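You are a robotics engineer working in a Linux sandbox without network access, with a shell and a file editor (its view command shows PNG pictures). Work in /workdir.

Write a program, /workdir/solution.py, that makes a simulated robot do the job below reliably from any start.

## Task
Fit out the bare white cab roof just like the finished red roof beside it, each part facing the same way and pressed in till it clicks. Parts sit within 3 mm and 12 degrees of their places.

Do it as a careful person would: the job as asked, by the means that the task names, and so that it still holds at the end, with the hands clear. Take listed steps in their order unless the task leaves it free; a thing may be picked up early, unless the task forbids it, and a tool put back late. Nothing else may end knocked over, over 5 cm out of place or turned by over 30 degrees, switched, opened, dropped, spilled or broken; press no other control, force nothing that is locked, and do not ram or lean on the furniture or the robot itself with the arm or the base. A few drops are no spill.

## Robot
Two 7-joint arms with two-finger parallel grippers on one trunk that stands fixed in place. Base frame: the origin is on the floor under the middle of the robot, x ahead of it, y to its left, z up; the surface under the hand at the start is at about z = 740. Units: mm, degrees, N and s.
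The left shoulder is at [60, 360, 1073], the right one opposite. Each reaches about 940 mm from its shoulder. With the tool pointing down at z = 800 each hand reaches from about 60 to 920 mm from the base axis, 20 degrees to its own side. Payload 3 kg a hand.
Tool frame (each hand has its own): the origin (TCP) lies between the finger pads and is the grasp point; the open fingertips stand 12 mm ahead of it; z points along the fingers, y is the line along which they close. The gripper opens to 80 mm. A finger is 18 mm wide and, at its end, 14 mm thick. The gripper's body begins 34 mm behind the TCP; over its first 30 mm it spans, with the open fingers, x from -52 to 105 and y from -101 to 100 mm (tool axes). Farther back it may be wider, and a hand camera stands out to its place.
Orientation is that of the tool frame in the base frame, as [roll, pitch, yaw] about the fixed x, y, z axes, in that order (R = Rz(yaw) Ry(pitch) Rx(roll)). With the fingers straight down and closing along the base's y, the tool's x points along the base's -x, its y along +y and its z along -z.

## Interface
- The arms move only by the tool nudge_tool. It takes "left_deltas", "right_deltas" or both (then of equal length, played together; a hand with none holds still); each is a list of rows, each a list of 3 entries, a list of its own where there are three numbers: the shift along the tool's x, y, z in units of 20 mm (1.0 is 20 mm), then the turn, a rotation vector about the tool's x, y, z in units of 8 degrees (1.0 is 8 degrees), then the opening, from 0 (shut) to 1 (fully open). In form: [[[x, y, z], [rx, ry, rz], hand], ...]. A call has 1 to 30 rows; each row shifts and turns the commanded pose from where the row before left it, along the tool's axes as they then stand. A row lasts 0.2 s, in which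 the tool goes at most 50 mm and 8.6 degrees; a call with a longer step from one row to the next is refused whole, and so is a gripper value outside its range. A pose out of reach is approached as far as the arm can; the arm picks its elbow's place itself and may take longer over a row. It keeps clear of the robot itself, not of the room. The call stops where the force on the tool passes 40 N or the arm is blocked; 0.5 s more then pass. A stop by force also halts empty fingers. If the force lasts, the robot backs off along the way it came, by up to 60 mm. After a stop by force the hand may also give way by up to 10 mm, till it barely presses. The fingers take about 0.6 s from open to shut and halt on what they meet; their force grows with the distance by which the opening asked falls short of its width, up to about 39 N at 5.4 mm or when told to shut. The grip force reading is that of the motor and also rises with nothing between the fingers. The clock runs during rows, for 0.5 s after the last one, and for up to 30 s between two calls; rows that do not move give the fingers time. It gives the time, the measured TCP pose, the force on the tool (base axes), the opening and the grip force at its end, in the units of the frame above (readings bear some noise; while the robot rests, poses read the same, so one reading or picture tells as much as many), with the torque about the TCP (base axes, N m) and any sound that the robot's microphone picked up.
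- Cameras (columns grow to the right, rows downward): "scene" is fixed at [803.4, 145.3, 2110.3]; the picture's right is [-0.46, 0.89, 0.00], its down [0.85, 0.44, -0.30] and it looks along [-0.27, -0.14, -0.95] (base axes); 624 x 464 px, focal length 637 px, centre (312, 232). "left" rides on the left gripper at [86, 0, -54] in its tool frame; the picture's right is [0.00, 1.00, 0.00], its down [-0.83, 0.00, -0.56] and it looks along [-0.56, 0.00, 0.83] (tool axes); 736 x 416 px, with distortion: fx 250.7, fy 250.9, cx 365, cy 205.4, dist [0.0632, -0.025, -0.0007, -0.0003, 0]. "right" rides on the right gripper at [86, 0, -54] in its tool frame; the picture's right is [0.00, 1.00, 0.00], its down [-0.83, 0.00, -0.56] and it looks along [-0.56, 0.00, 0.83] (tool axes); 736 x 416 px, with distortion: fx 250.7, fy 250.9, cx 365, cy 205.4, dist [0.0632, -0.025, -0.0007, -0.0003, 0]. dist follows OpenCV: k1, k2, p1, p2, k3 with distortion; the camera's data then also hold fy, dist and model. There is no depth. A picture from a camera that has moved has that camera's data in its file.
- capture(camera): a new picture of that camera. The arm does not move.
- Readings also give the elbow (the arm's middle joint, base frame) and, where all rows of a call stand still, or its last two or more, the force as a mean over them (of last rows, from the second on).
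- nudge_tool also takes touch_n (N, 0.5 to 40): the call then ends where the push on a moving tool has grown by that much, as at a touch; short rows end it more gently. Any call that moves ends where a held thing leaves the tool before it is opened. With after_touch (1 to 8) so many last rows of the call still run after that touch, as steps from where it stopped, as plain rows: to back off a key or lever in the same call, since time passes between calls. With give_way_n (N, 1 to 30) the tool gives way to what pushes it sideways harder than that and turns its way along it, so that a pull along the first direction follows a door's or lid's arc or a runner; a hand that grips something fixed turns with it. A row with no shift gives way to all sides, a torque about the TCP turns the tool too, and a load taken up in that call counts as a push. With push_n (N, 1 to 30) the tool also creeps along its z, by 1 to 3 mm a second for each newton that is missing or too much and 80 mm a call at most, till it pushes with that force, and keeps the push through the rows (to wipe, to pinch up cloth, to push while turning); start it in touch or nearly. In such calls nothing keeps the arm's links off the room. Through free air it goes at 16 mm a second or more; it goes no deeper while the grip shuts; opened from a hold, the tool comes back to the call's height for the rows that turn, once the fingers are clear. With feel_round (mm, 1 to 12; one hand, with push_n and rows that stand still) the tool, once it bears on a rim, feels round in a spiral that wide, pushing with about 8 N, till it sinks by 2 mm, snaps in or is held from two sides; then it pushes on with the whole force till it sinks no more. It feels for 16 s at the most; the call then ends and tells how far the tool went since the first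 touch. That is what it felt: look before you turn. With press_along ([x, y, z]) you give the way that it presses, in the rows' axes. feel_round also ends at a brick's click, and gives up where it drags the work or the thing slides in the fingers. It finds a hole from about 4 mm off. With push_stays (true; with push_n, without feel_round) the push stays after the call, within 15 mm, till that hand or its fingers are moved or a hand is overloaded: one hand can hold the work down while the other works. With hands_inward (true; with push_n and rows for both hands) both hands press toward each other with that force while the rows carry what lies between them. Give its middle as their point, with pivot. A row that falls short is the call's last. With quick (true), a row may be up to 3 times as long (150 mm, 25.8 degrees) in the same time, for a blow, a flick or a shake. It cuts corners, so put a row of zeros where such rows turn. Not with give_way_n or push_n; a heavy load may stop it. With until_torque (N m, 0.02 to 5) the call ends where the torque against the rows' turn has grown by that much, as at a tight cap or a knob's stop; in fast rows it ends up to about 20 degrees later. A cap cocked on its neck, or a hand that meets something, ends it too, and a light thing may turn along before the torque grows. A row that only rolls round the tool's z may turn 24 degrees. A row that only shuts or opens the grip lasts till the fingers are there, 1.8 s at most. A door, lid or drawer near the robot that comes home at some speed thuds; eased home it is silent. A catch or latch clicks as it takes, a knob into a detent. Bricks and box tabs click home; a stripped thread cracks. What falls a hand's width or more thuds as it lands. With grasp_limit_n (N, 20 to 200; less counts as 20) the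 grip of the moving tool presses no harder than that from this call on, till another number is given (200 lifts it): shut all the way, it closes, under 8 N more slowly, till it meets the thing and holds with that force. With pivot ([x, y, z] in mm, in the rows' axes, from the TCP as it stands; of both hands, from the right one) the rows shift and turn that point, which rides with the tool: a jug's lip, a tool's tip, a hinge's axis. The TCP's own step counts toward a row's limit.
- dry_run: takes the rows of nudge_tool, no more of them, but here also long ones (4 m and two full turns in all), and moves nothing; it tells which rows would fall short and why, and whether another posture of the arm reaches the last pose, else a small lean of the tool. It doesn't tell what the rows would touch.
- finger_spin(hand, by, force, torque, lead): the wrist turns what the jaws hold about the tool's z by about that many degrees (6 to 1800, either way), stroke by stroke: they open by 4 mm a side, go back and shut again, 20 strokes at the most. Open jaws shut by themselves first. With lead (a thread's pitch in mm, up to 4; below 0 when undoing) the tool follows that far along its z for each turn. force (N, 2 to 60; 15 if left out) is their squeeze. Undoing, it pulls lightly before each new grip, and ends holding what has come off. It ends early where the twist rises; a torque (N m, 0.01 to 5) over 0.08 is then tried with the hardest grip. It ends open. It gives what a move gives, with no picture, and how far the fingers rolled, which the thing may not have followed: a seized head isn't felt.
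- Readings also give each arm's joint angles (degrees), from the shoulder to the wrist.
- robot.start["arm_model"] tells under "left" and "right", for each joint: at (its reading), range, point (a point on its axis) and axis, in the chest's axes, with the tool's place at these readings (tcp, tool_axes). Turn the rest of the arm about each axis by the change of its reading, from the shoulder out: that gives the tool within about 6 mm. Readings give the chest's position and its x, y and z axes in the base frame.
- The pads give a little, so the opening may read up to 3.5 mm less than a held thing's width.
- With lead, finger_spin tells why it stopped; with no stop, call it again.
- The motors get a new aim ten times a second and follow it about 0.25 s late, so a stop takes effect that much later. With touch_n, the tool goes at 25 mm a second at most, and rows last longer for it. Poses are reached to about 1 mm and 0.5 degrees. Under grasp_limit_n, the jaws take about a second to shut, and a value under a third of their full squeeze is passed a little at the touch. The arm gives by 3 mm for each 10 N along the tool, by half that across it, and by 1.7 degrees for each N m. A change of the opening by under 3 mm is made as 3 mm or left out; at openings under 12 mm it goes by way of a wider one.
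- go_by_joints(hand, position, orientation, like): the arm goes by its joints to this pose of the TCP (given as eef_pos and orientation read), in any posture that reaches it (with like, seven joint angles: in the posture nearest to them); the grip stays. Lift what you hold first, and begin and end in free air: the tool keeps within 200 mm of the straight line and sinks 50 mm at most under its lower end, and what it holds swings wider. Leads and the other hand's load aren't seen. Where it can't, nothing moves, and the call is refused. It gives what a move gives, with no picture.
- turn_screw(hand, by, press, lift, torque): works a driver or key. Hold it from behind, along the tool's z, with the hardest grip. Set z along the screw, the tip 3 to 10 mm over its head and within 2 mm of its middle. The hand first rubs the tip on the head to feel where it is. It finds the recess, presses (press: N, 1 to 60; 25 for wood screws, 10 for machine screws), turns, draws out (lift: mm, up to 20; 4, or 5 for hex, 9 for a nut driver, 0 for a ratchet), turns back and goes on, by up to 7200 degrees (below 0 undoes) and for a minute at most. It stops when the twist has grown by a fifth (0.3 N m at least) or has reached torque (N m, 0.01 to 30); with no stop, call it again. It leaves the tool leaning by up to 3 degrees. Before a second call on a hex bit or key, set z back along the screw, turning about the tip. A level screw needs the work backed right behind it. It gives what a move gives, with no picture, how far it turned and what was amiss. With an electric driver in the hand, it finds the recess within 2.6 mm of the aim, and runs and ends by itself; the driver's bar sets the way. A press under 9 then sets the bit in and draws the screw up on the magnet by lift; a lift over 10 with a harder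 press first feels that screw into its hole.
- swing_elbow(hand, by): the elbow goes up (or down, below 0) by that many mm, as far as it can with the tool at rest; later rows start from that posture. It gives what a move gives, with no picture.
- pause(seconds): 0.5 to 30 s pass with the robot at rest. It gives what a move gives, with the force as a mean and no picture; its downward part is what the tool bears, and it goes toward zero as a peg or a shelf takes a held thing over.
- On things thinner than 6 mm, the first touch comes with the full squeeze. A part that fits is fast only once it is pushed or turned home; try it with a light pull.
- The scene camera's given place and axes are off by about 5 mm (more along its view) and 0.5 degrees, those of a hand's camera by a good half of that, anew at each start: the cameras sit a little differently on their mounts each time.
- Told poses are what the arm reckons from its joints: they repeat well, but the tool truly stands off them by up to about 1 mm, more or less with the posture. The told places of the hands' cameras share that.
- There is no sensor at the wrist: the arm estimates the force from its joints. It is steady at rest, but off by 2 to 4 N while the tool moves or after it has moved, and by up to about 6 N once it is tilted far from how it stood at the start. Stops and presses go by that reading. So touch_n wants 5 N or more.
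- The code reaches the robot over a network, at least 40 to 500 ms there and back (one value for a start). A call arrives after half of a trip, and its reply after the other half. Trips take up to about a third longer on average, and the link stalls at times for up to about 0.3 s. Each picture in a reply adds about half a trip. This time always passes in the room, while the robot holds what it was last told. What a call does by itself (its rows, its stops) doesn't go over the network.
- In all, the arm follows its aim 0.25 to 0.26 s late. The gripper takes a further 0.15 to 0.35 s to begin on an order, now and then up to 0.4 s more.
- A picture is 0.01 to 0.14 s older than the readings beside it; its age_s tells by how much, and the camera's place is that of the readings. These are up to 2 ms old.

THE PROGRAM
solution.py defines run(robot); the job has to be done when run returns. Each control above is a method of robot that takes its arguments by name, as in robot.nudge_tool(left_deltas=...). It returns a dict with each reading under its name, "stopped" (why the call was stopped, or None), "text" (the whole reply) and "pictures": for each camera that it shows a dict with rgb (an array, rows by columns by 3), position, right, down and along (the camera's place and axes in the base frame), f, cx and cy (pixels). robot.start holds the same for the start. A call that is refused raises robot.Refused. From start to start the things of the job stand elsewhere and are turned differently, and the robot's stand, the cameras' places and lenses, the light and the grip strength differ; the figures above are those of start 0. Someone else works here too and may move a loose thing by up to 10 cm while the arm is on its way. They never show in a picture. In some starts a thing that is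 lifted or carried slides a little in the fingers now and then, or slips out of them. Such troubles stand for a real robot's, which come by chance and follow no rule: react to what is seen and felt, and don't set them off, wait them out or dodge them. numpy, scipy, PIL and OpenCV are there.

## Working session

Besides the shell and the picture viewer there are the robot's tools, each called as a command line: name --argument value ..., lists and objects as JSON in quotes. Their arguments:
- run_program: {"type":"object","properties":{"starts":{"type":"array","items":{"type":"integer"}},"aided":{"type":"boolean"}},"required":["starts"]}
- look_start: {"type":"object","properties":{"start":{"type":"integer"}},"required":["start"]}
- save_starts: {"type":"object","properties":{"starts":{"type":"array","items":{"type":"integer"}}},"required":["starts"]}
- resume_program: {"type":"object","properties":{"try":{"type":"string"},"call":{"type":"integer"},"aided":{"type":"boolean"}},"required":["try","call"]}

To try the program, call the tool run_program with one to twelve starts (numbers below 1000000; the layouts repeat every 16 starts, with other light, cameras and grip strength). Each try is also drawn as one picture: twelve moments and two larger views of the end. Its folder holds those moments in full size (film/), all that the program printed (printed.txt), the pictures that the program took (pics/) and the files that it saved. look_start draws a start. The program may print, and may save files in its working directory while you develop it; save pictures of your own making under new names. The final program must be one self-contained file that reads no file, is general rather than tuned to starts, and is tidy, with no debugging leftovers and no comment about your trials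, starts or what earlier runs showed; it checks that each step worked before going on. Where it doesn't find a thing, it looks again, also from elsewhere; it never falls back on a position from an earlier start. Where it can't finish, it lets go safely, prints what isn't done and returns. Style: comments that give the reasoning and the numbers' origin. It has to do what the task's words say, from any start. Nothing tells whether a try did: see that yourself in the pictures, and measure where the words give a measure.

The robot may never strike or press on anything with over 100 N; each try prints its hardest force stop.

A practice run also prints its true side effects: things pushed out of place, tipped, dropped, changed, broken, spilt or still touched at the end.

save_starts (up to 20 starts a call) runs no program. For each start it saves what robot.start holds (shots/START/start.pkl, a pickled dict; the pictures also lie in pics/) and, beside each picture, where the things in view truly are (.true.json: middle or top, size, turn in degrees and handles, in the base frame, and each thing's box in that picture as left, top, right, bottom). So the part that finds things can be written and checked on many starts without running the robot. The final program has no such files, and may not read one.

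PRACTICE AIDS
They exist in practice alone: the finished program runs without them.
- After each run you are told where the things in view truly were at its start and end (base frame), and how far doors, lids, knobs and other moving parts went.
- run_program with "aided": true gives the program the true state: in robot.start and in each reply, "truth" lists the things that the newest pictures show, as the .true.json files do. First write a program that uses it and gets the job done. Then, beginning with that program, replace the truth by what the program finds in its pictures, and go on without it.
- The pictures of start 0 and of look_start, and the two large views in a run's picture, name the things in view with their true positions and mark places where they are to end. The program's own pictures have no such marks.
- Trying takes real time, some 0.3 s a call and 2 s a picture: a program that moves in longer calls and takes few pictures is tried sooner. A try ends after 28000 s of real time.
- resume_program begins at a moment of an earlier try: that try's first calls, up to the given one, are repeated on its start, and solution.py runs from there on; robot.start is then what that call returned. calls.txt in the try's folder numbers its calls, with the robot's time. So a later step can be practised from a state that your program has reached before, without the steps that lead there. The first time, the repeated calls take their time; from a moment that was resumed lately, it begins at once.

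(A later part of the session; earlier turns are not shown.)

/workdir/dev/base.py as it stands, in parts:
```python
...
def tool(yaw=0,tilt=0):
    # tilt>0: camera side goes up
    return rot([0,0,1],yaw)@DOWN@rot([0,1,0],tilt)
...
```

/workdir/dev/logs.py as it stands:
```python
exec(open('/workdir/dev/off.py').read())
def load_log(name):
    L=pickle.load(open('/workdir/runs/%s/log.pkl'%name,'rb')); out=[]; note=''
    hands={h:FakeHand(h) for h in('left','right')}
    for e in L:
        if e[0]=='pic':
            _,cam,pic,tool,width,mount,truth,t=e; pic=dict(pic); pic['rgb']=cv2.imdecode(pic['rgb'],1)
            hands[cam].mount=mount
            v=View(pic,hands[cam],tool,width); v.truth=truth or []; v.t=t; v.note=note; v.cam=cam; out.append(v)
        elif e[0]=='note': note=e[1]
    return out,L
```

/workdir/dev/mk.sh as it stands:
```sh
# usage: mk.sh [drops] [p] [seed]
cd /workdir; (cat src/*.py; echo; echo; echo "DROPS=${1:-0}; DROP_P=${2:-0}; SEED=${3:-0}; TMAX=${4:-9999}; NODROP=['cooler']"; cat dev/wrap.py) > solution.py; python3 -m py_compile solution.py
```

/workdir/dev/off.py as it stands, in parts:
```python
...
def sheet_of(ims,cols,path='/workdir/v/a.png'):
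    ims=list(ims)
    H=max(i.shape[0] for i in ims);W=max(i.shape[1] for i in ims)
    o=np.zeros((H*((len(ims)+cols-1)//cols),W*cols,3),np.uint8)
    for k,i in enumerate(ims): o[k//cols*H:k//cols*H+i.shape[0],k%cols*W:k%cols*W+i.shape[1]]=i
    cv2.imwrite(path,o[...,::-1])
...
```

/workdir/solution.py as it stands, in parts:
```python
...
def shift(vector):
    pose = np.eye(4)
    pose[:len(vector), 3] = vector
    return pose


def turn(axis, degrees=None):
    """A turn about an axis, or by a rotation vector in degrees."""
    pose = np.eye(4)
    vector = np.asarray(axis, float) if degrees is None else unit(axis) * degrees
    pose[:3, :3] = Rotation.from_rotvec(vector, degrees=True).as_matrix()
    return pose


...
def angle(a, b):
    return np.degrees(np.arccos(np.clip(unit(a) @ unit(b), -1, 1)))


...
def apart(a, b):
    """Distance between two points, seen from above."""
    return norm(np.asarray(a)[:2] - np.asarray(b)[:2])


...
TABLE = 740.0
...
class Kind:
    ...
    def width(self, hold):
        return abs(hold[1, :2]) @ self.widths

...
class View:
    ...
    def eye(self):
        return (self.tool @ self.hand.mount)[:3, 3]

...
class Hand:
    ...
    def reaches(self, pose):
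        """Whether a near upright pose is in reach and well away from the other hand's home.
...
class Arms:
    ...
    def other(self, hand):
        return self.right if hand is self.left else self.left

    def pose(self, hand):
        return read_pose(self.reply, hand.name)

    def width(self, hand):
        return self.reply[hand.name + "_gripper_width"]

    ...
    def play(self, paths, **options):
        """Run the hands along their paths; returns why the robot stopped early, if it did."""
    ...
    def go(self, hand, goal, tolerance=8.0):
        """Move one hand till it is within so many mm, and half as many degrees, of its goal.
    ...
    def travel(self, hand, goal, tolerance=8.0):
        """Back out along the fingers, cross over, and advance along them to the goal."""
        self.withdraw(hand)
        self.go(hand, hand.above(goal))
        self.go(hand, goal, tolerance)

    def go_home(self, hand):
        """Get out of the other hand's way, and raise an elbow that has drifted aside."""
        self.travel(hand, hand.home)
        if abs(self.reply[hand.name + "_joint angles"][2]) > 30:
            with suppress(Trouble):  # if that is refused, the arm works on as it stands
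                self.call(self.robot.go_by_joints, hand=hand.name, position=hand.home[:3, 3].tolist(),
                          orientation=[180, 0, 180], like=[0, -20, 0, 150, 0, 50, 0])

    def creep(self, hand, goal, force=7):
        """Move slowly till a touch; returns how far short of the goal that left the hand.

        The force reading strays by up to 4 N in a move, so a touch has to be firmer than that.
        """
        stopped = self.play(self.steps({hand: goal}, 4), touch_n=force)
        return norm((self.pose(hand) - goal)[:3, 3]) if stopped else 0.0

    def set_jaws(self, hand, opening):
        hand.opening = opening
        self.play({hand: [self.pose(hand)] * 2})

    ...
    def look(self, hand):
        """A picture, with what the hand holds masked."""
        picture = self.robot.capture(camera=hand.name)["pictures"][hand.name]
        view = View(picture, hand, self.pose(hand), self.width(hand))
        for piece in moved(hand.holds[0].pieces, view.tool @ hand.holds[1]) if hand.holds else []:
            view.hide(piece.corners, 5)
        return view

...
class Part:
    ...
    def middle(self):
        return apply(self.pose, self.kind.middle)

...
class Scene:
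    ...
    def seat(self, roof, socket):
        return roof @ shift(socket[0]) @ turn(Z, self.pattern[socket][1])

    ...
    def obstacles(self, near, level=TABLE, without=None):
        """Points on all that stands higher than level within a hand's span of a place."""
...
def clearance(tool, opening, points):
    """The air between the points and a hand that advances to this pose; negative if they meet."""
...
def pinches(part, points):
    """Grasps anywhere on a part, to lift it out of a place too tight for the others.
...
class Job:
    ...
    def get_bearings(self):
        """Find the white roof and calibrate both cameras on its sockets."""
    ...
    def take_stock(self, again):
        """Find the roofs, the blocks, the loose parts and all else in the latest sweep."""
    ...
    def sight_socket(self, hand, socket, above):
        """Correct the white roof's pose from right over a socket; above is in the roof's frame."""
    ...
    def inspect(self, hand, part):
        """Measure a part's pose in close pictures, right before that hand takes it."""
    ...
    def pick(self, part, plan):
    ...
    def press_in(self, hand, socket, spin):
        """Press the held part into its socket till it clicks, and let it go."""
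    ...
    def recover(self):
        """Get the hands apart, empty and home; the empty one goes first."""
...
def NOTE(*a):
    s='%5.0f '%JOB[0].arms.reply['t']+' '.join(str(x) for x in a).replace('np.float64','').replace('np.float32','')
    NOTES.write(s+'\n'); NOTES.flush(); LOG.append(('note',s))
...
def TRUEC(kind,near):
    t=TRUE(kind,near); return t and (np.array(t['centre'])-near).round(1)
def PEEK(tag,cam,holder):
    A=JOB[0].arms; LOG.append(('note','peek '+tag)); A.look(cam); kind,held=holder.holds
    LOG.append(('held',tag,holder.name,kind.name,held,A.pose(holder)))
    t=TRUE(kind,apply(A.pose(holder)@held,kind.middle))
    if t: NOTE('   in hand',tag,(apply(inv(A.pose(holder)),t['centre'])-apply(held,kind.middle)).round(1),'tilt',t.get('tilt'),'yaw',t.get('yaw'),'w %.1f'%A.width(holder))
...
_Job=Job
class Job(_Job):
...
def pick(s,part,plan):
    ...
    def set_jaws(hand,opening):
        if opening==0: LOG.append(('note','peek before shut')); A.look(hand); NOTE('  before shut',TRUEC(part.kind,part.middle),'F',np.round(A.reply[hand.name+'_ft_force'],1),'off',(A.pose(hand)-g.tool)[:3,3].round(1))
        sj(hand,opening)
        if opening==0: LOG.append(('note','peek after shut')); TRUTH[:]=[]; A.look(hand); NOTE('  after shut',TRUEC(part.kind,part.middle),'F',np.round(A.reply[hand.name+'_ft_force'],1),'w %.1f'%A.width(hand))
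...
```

```bash
cd /workdir && for s in 114 119; do sed -n 12,24p runs/020_start$s/notes.txt | cut -c1-190; echo; done; cat > dev/p41.py <<'EOF'
exec(open('/workdir/dev/logs.py').read())
ims=[]
for n in sys.argv[1:]:
    V,L=load_log(n)
    for k,e in enumerate(L):
        if e[0]=='note' and 'shut' in e[1] and e[1].startswith('peek'):
            im=cv2.imdecode(L[k+1][2]['rgb'],1)[190:390,225:505]
            ims.append(cv2.resize((255*(im/255.)**.75).astype(np.uint8),None,fx=2.2,fy=2.2,interpolation=cv2.INTER_CUBIC))
sheet_of(ims,2)
EOF
python3 dev/p41.py 020_start114 020_start119
```

```text
  130 inspect yellow lamp 2 0.47 [649. 202. 746.] [-0.2 -0.4  0. ] down [-0. -1. -0.] err [ 0.  -0.2 -0.5]
  130 plan Moving left 2.5
  130 grasp Moving yellow lamp tcp in part [-1.6 11.7 10.9] jaw axis in part [ 0.77 -0.    0.64] tool z [ 0.    0.26 -0.97] open 33.5 yaw -0
  146   before shut [ 0.  -0.2 -0.5] F [-0.6 -1.4 -0.2] off [ 0.1  0.1 -0.6]
  148   after shut [ 1.  -1.2  1.5] F [-0.9 -1.8  0. ] w 16.0
  148 pick yellow lamp left short 0.0 width 16.0/21.5 room 2.5
  180 inspect yellow lamp 3 0.61 [557. -75. 764.] [ 1.8 -2.9  0. ] down [-0. -1. -0.] err [ 0.9  0.1 -0.5]
  180 plan Fitting right 4.0
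  180 grasp Fitting yellow lamp tcp in part [  0.    6.8 -11. ] jaw axis in part [ 1.  0. -0.] tool z [ 0. -0. -1.] open 19.0 yaw 53
  195 pick yellow lamp right short 0.0 width 6.1/7.0 room 4.0
  210    in hand far [ 1.1  0.  -0.5] tilt 25 yaw -180.0 w 6.1
  214 joints [42.0, 21.0, -16.0, 109.0, 41.0, 45.0, -180.0] [-43.0, 73.0, 76.0, 118.0, -10.0, 18.0, -79.0]
  215 hand over short 0.0 width 12.2/13.0

  137 inspect beacon 3 0.6 [676. 235. 748.] [-0.5  0.1  0. ] down [ 1.  -0.   0.1] err [-0.1  0.8  0.2]
  137 plan Moving left 2.3
  137 grasp Moving beacon tcp in part [-7.2  3.4  4.6] jaw axis in part [ 0.09 -0.49 -0.87] tool z [-0.26  0.   -0.97] open 40.9 yaw 90
  159   before shut [-0.1  0.8  0.2] F [ 0.4 -1.7  0.4] off [-1.   0.6 -0.6]
  160   after shut [-0.1  1.8  0.2] F [ 0.5 -1.5  0.5] w 27.3
  160 pick beacon left short 0.0 width 27.3/28.9 room 2.3
  189 inspect beacon 3 0.64 [637. 258. 766.] [0.3 1.3 0. ] down [ 1.  -0.   0.1] err [0.4 0.8 0.2]
  189 plan Fitting left 4.0
  189 grasp Fitting beacon tcp in part [ -3.6   0.  -12.2] jaw axis in part [-0.  1.  0.] tool z [-0. -0. -1.] open 17.0 yaw -30
  202 pick beacon left short 0.0 width 4.3/5.0 room 4.0
  214    in hand far [1.1 0.8 0.1] tilt 29 yaw 108.0 w 4.3
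  218 joints [-22.0, 34.0, 51.0, 117.0, 70.0, 36.0, -130.0] [8.0, 18.0, 21.0, 116.0, 35.0, 38.0, 1.0]
Traceback (most recent call last):
```

View /workdir/v/a.png

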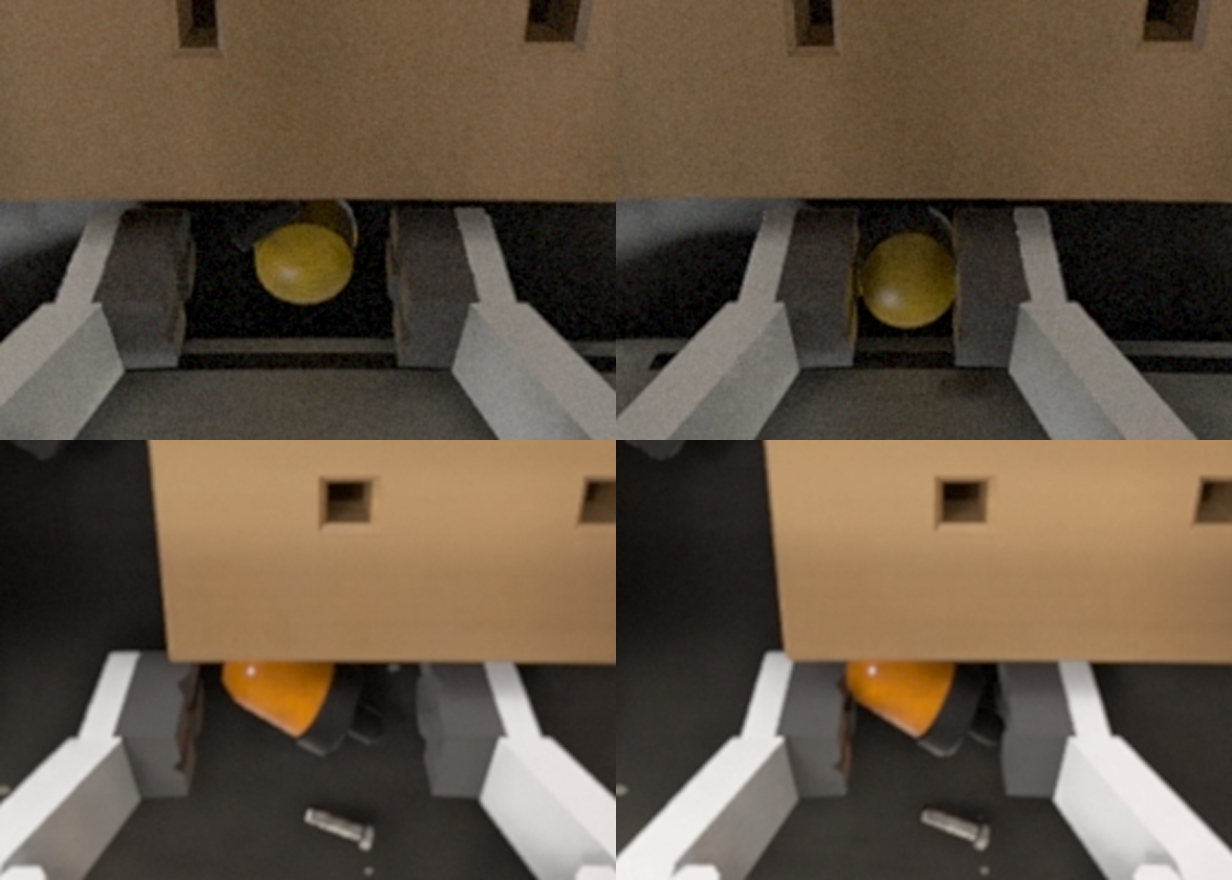

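```bash
cd /workdir && cat > dev/e21.py <<'EOF'

# ---- experiment: aerial capture map, then askew pinches with and without a force limit
_Job.pick=_pick
def work(s):
    A,S,P=s.arms,s.scene,s.planner; rng=np.random.default_rng(int(abs(A.reply['left_eef_pos'][0])*10))
    s.get_bearings(); s.take_stock(False)
    # pinch trials on a beacon and a lamp staged on the table where they lie
    def roomy(p): return -len(S.obstacles(p.middle,TABLE,p)[norm(S.obstacles(p.middle,TABLE,p)[:,:2]-p.middle[:2],axis=1)<55])
    n=0
    for name in ('beacon','yellow lamp','beacon'):
        cands=[p for p in S.loose if p.kind.name==name and p.level==TABLE]
        if not cands: continue
        part=max(cands,key=roomy); t0=A.reply['t']; S.troubles[part.kind]=1
        while A.reply['t']<t0+230:
            try:
                hand=min(A.hands,key=lambda h:apart(h.shoulder,part.middle)); A.go_home(A.other(hand))
                lk=P.lookouts; P.lookouts=lambda h,p:lk(h,p)[:2]
                try: s.inspect(hand,part)
                finally: P.lookouts=lk
                pts=S.obstacles(part.middle,part.level,part)
                free=list(pinches(part,pts[:0])); 
                gs=[g for g in free if 1.5<g.room<3.1 and hand.reaches(g.tool) and clearance(g.tool,g.opening,pts)>3]
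                if not gs: break
                for rep in range(1):
                    g=gs[rng.integers(len(gs))]; n+=1; soft=n%2
                    hand.opening=g.opening; A.travel(hand,g.tool@shift(-45*Z),0.8); A.creep(hand,g.tool)
                    hand.opening=0; A.play({hand:[A.pose(hand)]*2},grasp_limit_n=20 if soft else 200); w0=A.width(hand); f0=A.reply[hand.name+'_grasp_force']
                    A.play({hand:[A.pose(hand)@shift(-k*5*Z) for k in (1,2,3,3)]}); w1=A.width(hand)
                    A.play({hand:[A.pose(hand)]*3},grasp_limit_n=200); w2=A.width(hand); f2=A.reply[hand.name+'_grasp_force']
                    A.creep(hand,g.tool,6); A.set_jaws(hand,g.opening); A.go(hand,g.tool@shift(-70*Z)); TRUTH[:]=[]; A.look(hand)
                    d=TRUEC(part.kind,part.middle); p=inv(g.held)
                    NOTE('PINCH',name[:6],'soft' if soft else 'hard','room %.1f'%g.room,'ang %.0f'%angle(p[:3,1]*np.sign(p[2,1]+1e-9),Z),'tilt %.0f'%angle(g.tool[:3,2],-Z),'w %.1f: %.1f %.1f %.1f'%(g.width,w0,w1,w2),'f %.0f %.0f'%(f0,f2),'moved',None if d is None else round(float(norm(d[:2]))))
                    if d is not None: part.pose=shift(d[:2])@part.pose
            except Trouble as e: NOTE('TROUBLE',e); break
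    s.recover()
    part=[p for p in S.loose if p.kind.name=='aerial'][0]
    plan=P.plan(part); hand=P.favourite=plan.picker; A.go_home(A.other(hand)); s.inspect(hand,part); plan=P.plan(part); hand=plan.picker
    s.pick(part,plan); kind,hold=hand.holds
    seated=S.seat(np.eye(4),plan.socket)@turn(Z,plan.spin)@inv(hold)
    for offs in ([(0,0),(1,0),(-1,0),(0,1),(0,-1)],[(2,0),(-2,0),(0,2),(0,-2)],[(3,0),(-3,0),(0,3),(0,-3)],[(0,0)]):
        s.sight_socket(hand,plan.socket,seated); PEEK('hover',hand,hand); goal=S.white@seated; A.go(hand,shift(45*Z)@goal)
        for o in offs:
            g=goal@shift(o); A.go(hand,shift(18*Z)@g,0.5); f0=np.array(A.reply[hand.name+'_ft_force'])
            short=A.creep(hand,shift(3.5*Z)@g,6); A.play({hand:[A.pose(hand)]*1})
            NOTE('PECK',o,'short %.1f'%short,'at',(inv(goal)@A.pose(hand))[:3,3].round(1),'F',(goal[:3,:3].T@(A.reply[hand.name+'_ft_force']-f0)).round(1),A.clicked)
            A.go(hand,shift(18*Z)@g,2)
    s.press_in(hand,plan.socket,plan.spin); s.recover()
Job.work=work
EOF
bash dev/mk.sh; cat dev/e21.py >> solution.py; python3 -m py_compile solution.py
```

```text
(no output)
```

run_program --starts '[106,119,114,113,110,107]' --aided true

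```text
start 106: the program ran to its end; ended at 1009 s after 651 calls; force stops 0; side effects: none; picture: runs/021_start106/film.png
truly, at the start (base frame, mm): bare cab roof middle [548.0, 90.0, 760.0], turned -90.0 degrees; spot lamp middle [440.0, 232.0, 746.0], turned 84.0 degrees; spot lamp middle [440.0, 10.0, 746.0], turned 120.0 degrees; spot lamp middle [645.0, 207.0, 746.0], turned -171.0 degrees; spot lamp middle [401.0, -63.0, 746.0], turned 132.0 degrees; long air horn middle [558.0, -165.0, 747.0], turned -108.0 degrees; short air horn middle [443.0, -168.0, 747.0], turned -49.0 degrees; beacon middle [650.0, 270.0, 748.0], turned 132.0 degrees; beacon middle [624.0, 274.0, 748.0], turned 171.0 degrees; roof cooler middle [597.0, -238.0, 751.0], turned 164.0 degrees; aerial middle [568.0, -111.0, 793.0], turned -92.0 degrees; lamp block middle [545.0, 258.0, 749.0], turned -90.0 degrees; horn block middle [529.0, -81.0, 749.0], turned -92.0 degrees; finished cab roof middle [541.0, 423.0, 799.0], turned -85.0 degrees; loading ramp middle [720.0, 377.0, 746.0], turned -90.0 degrees; spare floor panel middle [745.0, 150.0, 744.0], turned -90.0 degrees
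truly, at the end (base frame, mm): bare cab roof middle [547.0, 90.0, 760.0], turned -90.0 degrees; spot lamp middle [440.0, 232.0, 746.0], turned 84.0 degrees; spot lamp middle [440.0, 10.0, 746.0], turned 120.0 degrees; spot lamp middle [645.0, 207.0, 746.0], turned -171.0 degrees; spot lamp middle [444.0, -71.0, 746.0], turned 75.0 degrees; long air horn middle [558.0, -165.0, 747.0], turned -108.0 degrees; short air horn middle [443.0, -168.0, 747.0], turned -49.0 degrees; beacon middle [637.0, 271.0, 748.0], turned 77.0 degrees; beacon middle [615.0, 266.0, 748.0], turned -4.0 degrees; roof cooler middle [597.0, -238.0, 751.0], turned 164.0 degrees; aerial middle [619.0, 72.0, 815.0], turned -75.0 degrees; finished cab roof middle [541.0, 423.0, 799.0], turned -85.0 degrees; lamp block middle [541.0, 258.0, 749.0], turned -90.0 degrees; spare wheel middle [720.0, -545.0, 751.0], turned -90.0 degrees; loading ramp middle [720.0, 377.0, 746.0], turned -90.0 degrees; near cab door middle [425.0, -845.0, 899.0], turned to 0.0 degrees (shut 0.0, open 80.0)
truly, parts that move: near cab door turns from 0 (shut) to 80 (open) degrees: 0 at the start, 0 to 0 on the way, 0 at the end
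fitted 1 t 1009 cpu 106

start 119: the program ran to its end; ended at 1006 s after 617 calls; force stops 0; side effects: none; picture: runs/021_start119/film.png
truly, at the start (base frame, mm): bare cab roof middle [598.0, 90.0, 760.0], turned -90.0 degrees; spot lamp middle [550.0, 322.0, 746.0], turned 78.0 degrees; spot lamp middle [505.0, 258.0, 746.0], turned -50.0 degrees; spot lamp middle [502.0, 362.0, 746.0], turned -8.0 degrees; spot lamp middle [618.0, 202.0, 746.0], turned -126.0 degrees; long air horn middle [478.0, 167.0, 747.0], turned -142.0 degrees; short air horn middle [559.0, -198.0, 747.0], turned -145.0 degrees; beacon middle [675.0, 236.0, 748.0], turned 170.0 degrees; beacon middle [462.0, 89.0, 748.0], turned 135.0 degrees; roof cooler middle [497.0, -58.0, 751.0], turned -167.0 degrees; aerial middle [671.0, -142.0, 793.0], turned -87.0 degrees; lamp block middle [595.0, 258.0, 749.0], turned -90.0 degrees; horn block middle [630.0, -116.0, 749.0], turned -87.0 degrees; finished cab roof middle [615.0, 441.0, 799.0], turned -89.0 degrees; model skip middle [780.0, -295.0, 763.0], turned 0.0 degrees; yellow duster middle [873.0, -144.0, 740.0], its own corners [[773.0, -40.0, 741.0], [767.0, -238.0, 741.0], [966.0, -244.0, 742.0], [972.0, -47.0, 741.0]], 100% lying open
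truly, at the end (base frame, mm): bare cab roof middle [598.0, 90.0, 760.0], turned -90.0 degrees; spot lamp middle [546.0, 319.0, 746.0], turned 74.0 degrees; spot lamp middle [505.0, 258.0, 746.0], turned -50.0 degrees; spot lamp middle [502.0, 362.0, 746.0], turned -8.0 degrees; spot lamp middle [618.0, 202.0, 746.0], turned -126.0 degrees; long air horn middle [478.0, 167.0, 747.0], turned -142.0 degrees; short air horn middle [559.0, -198.0, 747.0], turned -145.0 degrees; beacon middle [675.0, 236.0, 748.0], turned 170.0 degrees; beacon middle [504.0, 66.0, 748.0], turned -176.0 degrees; roof cooler middle [497.0, -58.0, 751.0], turned -167.0 degrees; aerial middle [669.0, 73.0, 815.0], turned -45.0 degrees; finished cab roof middle [615.0, 441.0, 799.0], turned -89.0 degrees; lamp block middle [595.0, 258.0, 749.0], turned -90.0 degrees; near cab door middle [475.0, -845.0, 899.0], turned to 0.0 degrees (shut 0.0, open 80.0); spare wheel middle [770.0, -545.0, 751.0], turned -90.0 degrees; loading ramp middle [770.0, 377.0, 746.0], turned -90.0 degrees
truly, parts that move: near cab door turns from 0 (shut) to 80 (open) degrees: 0 at the start, 0 to 0 on the way, 0 at the end
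fitted 1 t 1006 cpu 96

start 114: the program ran to its end; ended at 1005 s after 614 calls; force stops 0; side effects: none; picture: runs/021_start114/film.png
truly, at the start (base frame, mm): bare cab roof middle [648.0, 90.0, 760.0], turned -90.0 degrees; spot lamp middle [649.0, 201.0, 746.0], turned 38.0 degrees; spot lamp middle [512.0, 203.0, 746.0], turned -173.0 degrees; spot lamp middle [749.0, 197.0, 746.0], turned -1.0 degrees; spot lamp middle [745.0, 252.0, 746.0], turned -16.0 degrees; long air horn middle [628.0, -202.0, 747.0], turned 105.0 degrees; short air horn middle [688.0, -124.0, 747.0], turned 172.0 degrees; beacon middle [521.0, 343.0, 748.0], turned 130.0 degrees; beacon middle [512.0, 8.0, 748.0], turned -156.0 degrees; roof cooler middle [742.0, -52.0, 751.0], turned 150.0 degrees; aerial middle [641.0, -98.0, 793.0], turned -86.0 degrees; horn block middle [600.0, -72.0, 749.0], turned -86.0 degrees; lamp block middle [645.0, 258.0, 749.0], turned -90.0 degrees; model skip middle [830.0, -295.0, 763.0], turned 0.0 degrees; finished cab roof middle [648.0, 428.0, 799.0], turned -87.0 degrees; yellow duster middle [923.0, -144.0, 740.0], its own corners [[823.0, -40.0, 741.0], [817.0, -238.0, 741.0], [1016.0, -244.0, 742.0], [1022.0, -47.0, 741.0]], 100% lying open
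truly, at the end (base frame, mm): bare cab roof middle [648.0, 90.0, 760.0], turned -90.0 degrees; spot lamp middle [649.0, 201.0, 746.0], turned 38.0 degrees; spot lamp middle [512.0, 203.0, 746.0], turned -173.0 degrees; spot lamp middle [749.0, 197.0, 746.0], turned -1.0 degrees; spot lamp middle [739.0, 257.0, 746.0], turned 66.0 degrees; long air horn middle [628.0, -202.0, 747.0], turned 105.0 degrees; short air horn middle [688.0, -124.0, 747.0], turned 172.0 degrees; beacon middle [541.0, 178.0, 748.0], turned -127.0 degrees; beacon middle [511.0, 6.0, 748.0], turned -142.0 degrees; roof cooler middle [742.0, -52.0, 751.0], turned 150.0 degrees; aerial middle [719.0, 73.0, 815.0], turned -75.0 degrees; finished cab roof middle [648.0, 428.0, 799.0], turned -87.0 degrees; lamp block middle [645.0, 258.0, 749.0], turned -90.0 degrees; near cab door middle [525.0, -845.0, 899.0], turned to 0.0 degrees (shut 0.0, open 80.0)
truly, parts that move: near cab door turns from 0 (shut) to 80 (open) degrees: 0 at the start, 0 to 0 on the way, 0 at the end
fitted 1 t 1005 cpu 100

start 113: the program ran to its end; ended at 1009 s after 633 calls; force stops 0; side effects: none; picture: runs/021_start113/film.png
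truly, at the start (base frame, mm): bare cab roof middle [610.0, 81.0, 760.0], turned -82.0 degrees; spot lamp middle [478.0, 54.0, 746.0], turned 15.0 degrees; spot lamp middle [670.0, 222.0, 746.0], turned 0.0 degrees; spot lamp middle [482.0, 108.0, 746.0], turned -170.0 degrees; spot lamp middle [496.0, 227.0, 746.0], turned -92.0 degrees; long air horn middle [546.0, -150.0, 747.0], turned 122.0 degrees; short air horn middle [469.0, 9.0, 747.0], turned 110.0 degrees; beacon middle [679.0, 264.0, 748.0], turned 128.0 degrees; beacon middle [503.0, 267.0, 748.0], turned -125.0 degrees; roof cooler middle [681.0, -213.0, 751.0], turned -34.0 degrees; aerial middle [634.0, -114.0, 793.0], turned -84.0 degrees; horn block middle [591.0, -90.0, 749.0], turned -84.0 degrees; finished cab roof middle [598.0, 425.0, 799.0], turned -94.0 degrees; lamp block middle [595.0, 258.0, 749.0], turned -90.0 degrees; loading ramp middle [770.0, 377.0, 746.0], turned -90.0 degrees
truly, at the end (base frame, mm): bare cab roof middle [610.0, 81.0, 760.0], turned -82.0 degrees; spot lamp middle [460.0, 45.0, 746.0], turned -122.0 degrees; spot lamp middle [670.0, 222.0, 746.0], turned 0.0 degrees; spot lamp middle [482.0, 108.0, 746.0], turned -170.0 degrees; spot lamp middle [496.0, 227.0, 746.0], turned -92.0 degrees; long air horn middle [546.0, -150.0, 747.0], turned 122.0 degrees; short air horn middle [469.0, 9.0, 747.0], turned 110.0 degrees; beacon middle [679.0, 264.0, 748.0], turned 128.0 degrees; beacon middle [511.0, 268.0, 748.0], turned 75.0 degrees; roof cooler middle [681.0, -213.0, 751.0], turned -34.0 degrees; aerial middle [683.0, 74.0, 815.0], turned -67.0 degrees; finished cab roof middle [598.0, 425.0, 799.0], turned -94.0 degrees; lamp block middle [595.0, 258.0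, 749.0], turned -90.0 degrees; near cab door middle [475.0, -845.0, 899.0], turned to 0.0 degrees (shut 0.0, open 80.0); spare wheel middle [770.0, -545.0, 751.0], turned -90.0 degrees; loading ramp middle [770.0, 377.0, 746.0], turned -90.0 degrees
truly, parts that move: near cab door turns from 0 (shut) to 80 (open) degrees: 0 at the start, 0 to 0 on the way, 0 at the end
fitted 1 t 1009 cpu 94

start 110: the program ran to its end; ended at 702 s after 453 calls; force stops 0; side effects: cr beacon1 on the floor; picture: runs/021_start110/film.png
truly, at the start (base frame, mm): bare cab roof middle [560.0, 49.0, 760.0], turned -92.0 degrees; spot lamp middle [452.0, 190.0, 746.0], turned 162.0 degrees; spot lamp middle [438.0, 134.0, 746.0], turned 137.0 degrees; spot lamp middle [438.0, 295.0, 746.0], turned -29.0 degrees; spot lamp middle [496.0, 262.0, 746.0], turned -117.0 degrees; long air horn middle [626.0, -93.0, 747.0], turned 93.0 degrees; short air horn middle [484.0, -227.0, 747.0], turned -77.0 degrees; beacon middle [634.0, 194.0, 748.0], turned 129.0 degrees; beacon middle [408.0, 188.0, 748.0], turned 172.0 degrees; roof cooler middle [475.0, -278.0, 751.0], turned 140.0 degrees; aerial middle [611.0, -189.0, 793.0], turned -92.0 degrees; lamp block middle [545.0, 208.0, 749.0], turned -90.0 degrees; horn block middle [571.0, -159.0, 749.0], turned -92.0 degrees; finished cab roof middle [565.0, 385.0, 799.0], turned -84.0 degrees; loading ramp middle [720.0, 327.0, 746.0], turned -90.0 degrees; spare floor panel middle [745.0, 100.0, 744.0], turned -90.0 degrees
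truly, at the end (base frame, mm): bare cab roof middle [560.0, 49.0, 760.0], turned -92.0 degrees; spot lamp middle [446.0, 187.0, 746.0], turned 87.0 degrees; spot lamp middle [438.0, 134.0, 746.0], turned 137.0 degrees; spot lamp middle [438.0, 295.0, 746.0], turned -29.0 degrees; spot lamp middle [496.0, 262.0, 746.0], turned -117.0 degrees; long air horn middle [626.0, -93.0, 747.0], turned 93.0 degrees; short air horn middle [484.0, -227.0, 747.0], turned -77.0 degrees; beacon middle [634.0, 194.0, 748.0], turned 129.0 degrees; beacon middle [344.0, 780.0, 8.0], turned -150.0 degrees; roof cooler middle [475.0, -278.0, 751.0], turned 140.0 degrees; aerial middle [631.0, 29.0, 815.0], turned -78.0 degrees; finished cab roof middle [565.0, 385.0, 799.0], turned -84.0 degrees; lamp block middle [545.0, 208.0, 749.0], turned -90.0 degrees; spare wheel middle [720.0, -595.0, 751.0], turned -90.0 degrees; model skip middle [730.0, -345.0, 763.0], turned 0.0 degrees; loading ramp middle [720.0, 327.0, 746.0], turned -90.0 degrees
fitted 1 t 702 cpu 86

start 107: the program ran to its end; ended at 892 s after 571 calls; force stops 0; side effects: cr aerial is still touched; picture: runs/021_start107/film.png
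truly, at the start (base frame, mm): bare cab roof middle [570.0, 60.0, 760.0], turned 0.0 degrees; spot lamp middle [666.0, 194.0, 746.0], turned 40.0 degrees; spot lamp middle [503.0, 288.0, 746.0], turned 27.0 degrees; spot lamp middle [598.0, 195.0, 746.0], turned 163.0 degrees; spot lamp middle [697.0, 285.0, 746.0], turned 175.0 degrees; long air horn middle [536.0, -168.0, 747.0], turned 156.0 degrees; short air horn middle [609.0, -148.0, 747.0], turned 115.0 degrees; beacon middle [478.0, 253.0, 748.0], turned -178.0 degrees; beacon middle [557.0, 213.0, 748.0], turned -86.0 degrees; roof cooler middle [646.0, -225.0, 751.0], turned -63.0 degrees; aerial middle [635.0, -115.0, 793.0], turned -90.0 degrees; lamp block middle [597.0, 274.0, 749.0], turned -89.0 degrees; finished cab roof middle [621.0, 440.0, 799.0], turned -90.0 degrees; horn block middle [595.0, -87.0, 749.0], turned -90.0 degrees; loading ramp middle [770.0, 377.0, 746.0], turned -90.0 degrees; model skip middle [780.0, -295.0, 763.0], turned 0.0 degrees
truly, at the end (base frame, mm): bare cab roof middle [570.0, 60.0, 760.0], turned 1.0 degrees; spot lamp middle [667.0, 194.0, 746.0], turned -13.0 degrees; spot lamp middle [503.0, 288.0, 746.0], turned 27.0 degrees; spot lamp middle [598.0, 195.0, 746.0], turned 163.0 degrees; spot lamp middle [697.0, 285.0, 746.0], turned 175.0 degrees; long air horn middle [536.0, -168.0, 747.0], turned 156.0 degrees; short air horn middle [609.0, -148.0, 747.0], turned 115.0 degrees; beacon middle [488.0, 247.0, 748.0], turned -77.0 degrees; beacon middle [557.0, 213.0, 748.0], turned -86.0 degrees; roof cooler middle [646.0, -225.0, 751.0], turned -63.0 degrees; aerial middle [581.0, 135.0, 815.0], turned -104.0 degrees; lamp block middle [597.0, 274.0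, 749.0], turned -89.0 degrees; stray screw middle [730.0, 55.0, 742.0], turned -35.0 degrees; stray screw middle [714.0, 243.0, 742.0], turned -111.0 degrees; spare floor panel middle [795.0, 150.0, 744.0], turned -90.0 degrees; horn block middle [595.0, -87.0, 749.0], turned -90.0 degrees
ecover()
    ~~~~~~~~~~^^^^^^^^^^^^^^^^^^^^^^^^^^^^
  File "solution.py", line 1605, in press_in
    raise Trouble(f"the {kind.name} did not click in")
<run_path>.Trouble: the aerial did not click in

fitted 0 t 892 cpu 91
```

```bash
cd /workdir; python3 - <<'EOF'
import glob,re,collections
st=collections.defaultdict(list)
for f in sorted(glob.glob('runs/021_*/notes.txt')):
    for l in open(f):
        if 'PINCH' in l:
            m=re.search(r'PINCH (\w+) (\w+) room (\S+) ang (\S+) tilt (\S+) w (\S+): (\S+) (\S+) (\S+) f (\S+) (\S+) moved (\S+)',l).groups()
            ok=float(m[8])>3; st[m[0],m[1]].append(ok)
            if not ok or m[11]=='None' or int(m[11])>10: print(f[14:17],l.strip()[:120])
        if 'TROUBLE' in l: print(f[14:17],l.strip())
for k,v in st.items(): print(k,sum(v),len(v))
EOF
grep -h PINCH runs/021_start119/notes.txt | head -6 | cut -c1-120
for s in 106 119 114 113 110 107; do echo $s; grep "PECK\|hover\|snap\|press" runs/021_start$s/notes.txt | sed 's/PECK//; s/short/s/; s/  */ /g; s/False//' | cut -c1-90 | cut -d' ' -f3- | paste -sd'|' | cut -c1-1100; done
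```

```text
106 388 PINCH yellow soft room 1.6 ang 67 tilt 15 w 13.3: 0.0 0.0 0.0 f 0 0 moved 32
107 684 TROUBLE the left hand fell short of its goal
110 265 PINCH beacon soft room 2.3 ang 17 tilt 0 w 30.8: 29.4 29.4 29.0 f 17 25 moved 230
113 588 PINCH yellow soft room 2.0 ang 38 tilt 15 w 26.9: 4.4 0.0 0.0 f 0 18 moved 21
114 312 PINCH beacon hard room 2.1 ang 35 tilt 0 w 27.6: 0.0 0.0 0.0 f 33 33 moved 164
119 834 PINCH beacon hard room 2.3 ang 33 tilt 15 w 28.1: 0.0 0.0 0.0 f 21 20 moved 46
('beacon', 'soft') 40 40
('beacon', 'hard') 33 35
('yellow', 'hard') 24 24
('yellow', 'soft') 20 22
  150 PINCH beacon soft room 2.7 ang 8 tilt 15 w 31.2: 30.0 30.0 29.7 f 18 26 moved 1
  184 PINCH beacon hard room 2.4 ang 56 tilt 0 w 22.1: 14.9 14.9 14.9 f 26 26 moved 5
  213 PINCH beacon soft room 2.4 ang 6 tilt 15 w 31.2: 30.0 30.0 29.7 f 17 26 moved 1
  245 PINCH beacon hard room 2.5 ang 43 tilt 15 w 23.7: 22.4 22.4 22.4 f 25 26 moved 1
  277 PINCH beacon soft room 2.5 ang 26 tilt 0 w 29.5: 28.1 28.1 28.1 f 17 25 moved 1
  310 PINCH beacon hard room 2.8 ang 42 tilt 15 w 23.8: 22.7 22.7 22.7 f 26 26 moved 0
106
in hand hover [ 0. -0.8 3.8] tilt 0 yaw -88.0 w 1.3|(0, 0) s 2.0 at [ 0.1 -0.4 -5.5] F [-0.7 0.8 -1.9] |(1, 0) s 2.0 at [ 0.8 -0.1 -5.6] F [ 0.5 0.6 -0.2] |(-1, 0) s 7.7 at [ -0.6 0.2 -11.3] F [ 0.3 0.7 -1.7] |(0, 1) s 7.8 at [ -0.6 0.7 -11.3] F [ 0.4 0.7 -0.7] |(0, -1) s 8.3 at [ 0.5 -1.5 -11.6] F [-1.7 -0.5 0.3] |in hand hover [ 0.4 -0.8 3.5] tilt 1 yaw -83.0 w 1.3|(2, 0) s 6.9 at [ 1.7 -0.1 -10.9] F [-2.6 0.3 -1.3] |(-2, 0) s 8.7 at [ -2.2 0.5 -12.2] F [-0. -1. -1.] |(0, 2) s 8.6 at [ -0.6 2.2 -12.1] F [ 0. 1.5 -0.4] |(0, -2) s 8.2 at [ -0.1 -2.1 -11.8] F [-0.4 0. -2.4] |in hand hover [-0. -0. 4.4] tilt 1 yaw -80.0 w 1.4|(3, 0) s 8.7 at [ 2.6 -0.1 -12.2] F [-0.3 0.2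 -0.2] |(-3, 0) s 8.5 at [ -2.7 -0.4 -12. ] F [-0.9 -0.4 -0.9] |(0, 3) s 8.6 at [ -0. 2.3 -12.2] F [-0.6 0.8 -0.1] |(0, -3) s 8.6 at [ -0. -3.2 -12.1] F [-0.9 -1.1 -0.4] |in hand hover [-0.1 -0.7 4.1] tilt 0 yaw -79.0 w 1.4|(0, 0) s 1.9 at [-0.1 -0.4 -5.5] F [-0.8 1.4 -0.8] |in hand hover [-0.7 0.1 3.6] tilt 0 yaw -79.0 w 1.4|press aerial [0.1 0.1 5.5] [-0.5 -2.6 3.9]  w 1.4|in hand hover [-0.1 -0. 3.3] tilt 2 yaw -75.0
119
in hand hover [ 0.4 0.3 -0.7] tilt 0 yaw -40.0 w 1.6|(0, 0) s 0.0 at [-0.4 -0.3 -3.3] F [-2.5 0.7 0.4] |(1, 0) s 0.0 at [ 0.5 0.5 -3.8] F [-1.6 -0.9 -0.2] |(-1, 0) s 3.3 at [-1.4 0.4 -6.7] F [1.8 1. 1.3] |(0, 1) s 2.1 at [-0.3 0.4 -5.3] F [ 2. 0.2 -1.5] |(0, -1) s 0.0 at [ 0.2 -1.1 -3.3] F [ 1.2 0.4 -0.6] |in hand hover [-0.4 0.4 -0.9] tilt 1 yaw -45.0 w 1.6|(2, 0) s 3.5 at [ 2.5 -0.1 -6.9] F [ 0.5 -0.6 -1. ] |(-2, 0) s 2.8 at [-1.8 -0.1 -6.3] F [ 0. 0.2 -1.8] |(0, 2) s 3.3 at [-0.5 2.2 -6.7] F [ 0.3 0.3 -0.2] |(0, -2) s 2.8 at [-0.3 -2.2 -6.2] F [-1.4 1.9 -2.5] |in hand hover [-0.5 0.8 -0.8] tilt 1 yaw -45.0 w 1.6|(3, 0) s 3.5 at [ 3. 0. -7.] F [ 0.5 -0.6 0.2] |(-3, 0) s 3.3 at [-2.9 0.1 -6.7] F [-1.9 0.2 0.6] |(0, 3) s 2.6 at [-0.3 2.3 -5.9] F [ 0.9 -4.1 -0.4] |(0, -3) s 3.6 at [ 0.1 -3.3 -7. ] F [-0.2 -0.9 -2.7] |in hand hover [-0.9 -0.1 -1. ] tilt 0 yaw -45.0 w 1.6|(0, 0) s 0.0 at [-0.6 -0.3 -4. ] F [ 0.4 -1.9 0.3] |in hand hover [-0.1 -0. -1.2] tilt 1 yaw -45.0 w 1.6|997 heard: snap|press aerial [0.4 0.9 0.3] [ 0.9 2.2 -3.5] True w 1.6
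114
in hand hover [-1.1 -0.1 0.9] tilt 0 yaw -88.0 w 1.1|(0, 0) s 0.0 at [ 0.1 0.2 -3.7] F [-1.5 -1.6 0. ] |(1, 0) s 0.0 at [ 0.7 -0.3 -4.3] F [-2.1 -0.1 0.2] |(-1, 0) s 2.1 at [-0.1 -0.2 -5.5] F [ 0.5 -0.8 -0.2] |(0, 1) s 3.5 at [-0.2 1.1 -6.9] F [-0.5 0.2 -2.6] |(0, -1) s 0.0 at [-0.7 -0.8 -3.9] F [ 1.8 -0.1 0.3] |in hand hover [-0.8 -0.1 0.9] tilt 0 yaw -83.0 w 1.1|(2, 0) s 4.2 at [ 2.3 0. -7.7] F [-1.2 -1.8 -1.2] |(-2, 0) s 2.4 at [-1.3 0. -6.1] F [-1.8 0.4 0.9] |(0, 2) s 3.9 at [ 0.2 2.3 -7.4] F [ 1. -1.8 -0.9] |(0, -2) s 0.0 at [-0.3 -1. -4.9] F [-1.3 2.3 -1.5] |in hand hover [ 0.9 -0.1 0.2] tilt 0 yaw -78.0 w 1.3|(3, 0) s 4.4 at [ 2.7 0.2 -8. ] F [-1.3 1.7 -0.1] |(-3, 0) s 4.3 at [-3.2 -0.1 -7.8] F [ 0.4 -0.1 -0.1] |(0, 3) s 4.4 at [-0.5 3.1 -7.8] F [-0.6 1.1 0.2] |(0, -3) s 4.4 at [ 0. -2.7 -7.8] F [-0.1 0. 0.2] |in hand hover [-0.5 -0. 0.6] tilt 1 yaw -77.0 w 1.3|(0, 0) s 0.0 at [-0.2 -0.4 -2.9] F [-1.9 -0. 1.6] |in hand hover [ 0.4 -0.2 0.5] tilt 1 yaw -75.0 w 1.3|996 heard: snap|press aerial [ 0.8 -0.4 0.9] [ 1.3 -0.7 0. ] True w 1.3
113
in hand hover [-0.1 0.4 0.1] tilt 0 yaw -69.0 w 1.5|(0, 0) s 0.0 at [-0.4 -0.1 -3.9] F [-0.1 0.5 -1.7] |(1, 0) s 0.9 at [ 0.7 -0.1 -4.3] F [ 0.2 0.6 -2.7] |(-1, 0) s 2.4 at [-1.4 0.4 -5.9] F [ 0.2 -0.3 -2.7] |(0, 1) s 0.0 at [ 0.2 0.5 -4.5] F [-0.1 -0.7 -3.6] |(0, -1) s 0.0 at [-0.2 -0.2 -3.2] F [ 0.6 -1.6 -1.8] |in hand hover [-0.4 -0.5 -0.5] tilt 0 yaw -67.0 w 1.5|(2, 0) s 1.8 at [ 0.9 0.5 -4.8] F [-2.9 0.2 -1.7] |(-2, 0) s 1.5 at [-1.2 0.1 -4.5] F [ 1.5 0.1 -2.3] |(0, 2) s 2.4 at [-0. 1.3 -5.9] F [ 0. -0.8 -0.5] |(0, -2) s 2.0 at [ 0.6 -2.2 -5.8] F [-2.2 0.2 -0.8] |in hand hover [-0. -0.4 -0.9] tilt 0 yaw -67.0 w 1.5|(3, 0) s 0.0 at [ 3.2 0.2 -6.6] F [ 1.5 -1. -4.5] |(-3, 0) s 3.0 at [-3.5 0. -6.4] F [ 0.9 -0.1 -0.1] |(0, 3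) s 2.9 at [-0.5 1.7 -6.1] F [ 0.8 1.7 -2.3] |(0, -3) s 3.2 at [-0.3 -4. -6.5] F [-0.3 -0.3 -1.2] |in hand hover [-0.7 0.3 -1.2] tilt 0 yaw -67.0 w 1.5|(0, 0) s 0.0 at [-0. 0.2 -4.1] F [ 0.2 -0.1 -2.2] |in hand hover [-0.9 -0.5 -1.3] tilt 0 yaw -67.0 w 1.5|1001 heard: snap|press aerial [ 0.3 -0.2 4.2] [ 1.1 0.7 -1.6] True w 1.5
110
in hand hover [ 0.3 -0.5 0.6] tilt 0 yaw -87.0 w 1.3|(0, 0) s 0.0 at [ 0.1 0.1 -4.1] F [-1.2 -0.5 0. ] |(1, 0) s 0.0 at [ 0.6 -0.2 -3.3] F [ 0.2 -1.5 -0.3] |(-1, 0) s 3.3 at [-0.6 0.1 -6.8] F [ 1.3 -0.3 0.1] |(0, 1) s 0.0 at [ 0.1 0.3 -3.6] F [-0.7 -1.1 -0.2] |(0, -1) s 0.0 at [-0.2 -0.5 -3.4] F [-1.1 1.1 -0.1] |in hand hover [ 0. -0.9 0.5] tilt 0 yaw -81.0 w 1.7|(2, 0) s 0.0 at [ 0.8 0.1 -2.6] F [-2. -2.7 -0.9] |(-2, 0) s 5.4 at [-2.2 -1.3 -8.8] F [-1.1 0.8 -0.2] |(0, 2) s 5.4 at [ 0. 2.2 -8.9] F [-0.5 0.2 -0.9] |(0, -2) s 4.7 at [-0.1 -2.3 -8.3] F [-1.5 0.2 -0.4] |in hand hover [-0.3 -0.8 0.9] tilt 0 yaw -78.0 w 1.7|(3, 0) s 4.6 at [ 2.1 0.3 -8.2] F [ 0.4 1. -0.6] |(-3, 0) s 5.1 at [-3.2 0.1 -8.5] F [-0.1 -0.8 0.5] |(0, 3) s 5.1 at [ 0.5 2.4 -8.5] F [-0.3 0.8 -0.1] |(0, -3) s 5.0 at [ 0.3 -2.9 -8.5] F [-0.2 -0.7 0.7] |in hand hover [ 0.5 -0.5 0.8] tilt 0 yaw -78.0 w 1.7|(0, 0) s 0.0 at [ 0.3 0. -3.7] F [ 0. 0.2 -0.6] |in hand hover [-0. -0.6 0.8] tilt 0 yaw -78.0 w 1.7|694 heard: snap|press aerial [0.3 0.1 1.9] [ 0.2 1.6 -3.2] True w 1.7
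107
in hand hover [ 0.3 -0.4 -0.1] tilt 0 yaw -93.0 w 1.3|(0, 0) s 0.0 at [-0. 0.1 -2.9] F [ 0.3 -2.1 -0.2] |(1, 0) s 0.0 at [ 1. 0. -3.9] F [-1.7 -0.2 -0.6] |(-1, 0) s 0.0 at [-0.5 0. -3.3] F [1.6 1.9 0.2] |(0, 1) s 0.0 at [-0.3 1.1 -4.2] F [-1.1 -0.7 -0.1] |(0, -1) s 0.0 at [-0.2 -0.9 -3.8] F [-0.6 2.1 -1.9] |in hand hover [ 0.9 -0.3 -0.5] tilt 1 yaw -104.0 w 1.5|(2, 0) s 4.5 at [ 1.8 0.5 -7.9] F [-0.2 0.7 -1.2] |(-2, 0) s 0.0 at [-1.2 0.2 -3.5] F [ 0.8 2.6 -1.3] |(0, 2) s 5.0 at [ 0.2 2.6 -8.3] F [-0.1 -0.5 -0.6] |(0, -2) s 4.5 at [ 0.3 -1.9 -8.1] F [-0.5 0.6 -0.8] |in hand hover [ 0.9 -0. -0.4] tilt 2 yaw -104.0 w 1.5|(3, 0) s 4.8 at [ 3.1 0.5 -8.2] F [ 1. -0.5 0.8] |(-3, 0) s 0.0 at [-2.6 -0.2 -3. ] F [ 1.6 2. -1. ] |(0, 3) s 4.8 at [-0.4 3.5 -8.2] F [-1.6 -0. -1.4] |(0, -3) s 4.7 at [-0.2 -2.8 -8.2] F [-0.9 0.6 -0.8] |in hand hover [ 1.2 -0.2 -0.5] tilt 3 yaw -104.0 w 1.5|(0, 0) s 4.6 at [ 0.8 -0.5 -8. ] F [ 0.2 -0.6 -0.4] |in hand hover [0.8 0. 0.2] tilt 3 yaw -104.0 w 1.5|press aerial [ 0.1 -0.3 7.9] [ 0.1 -5.9 -1.9]  it sank and bears again, or is w 1.5|in hand hover [ 1.6 -0.1 
```

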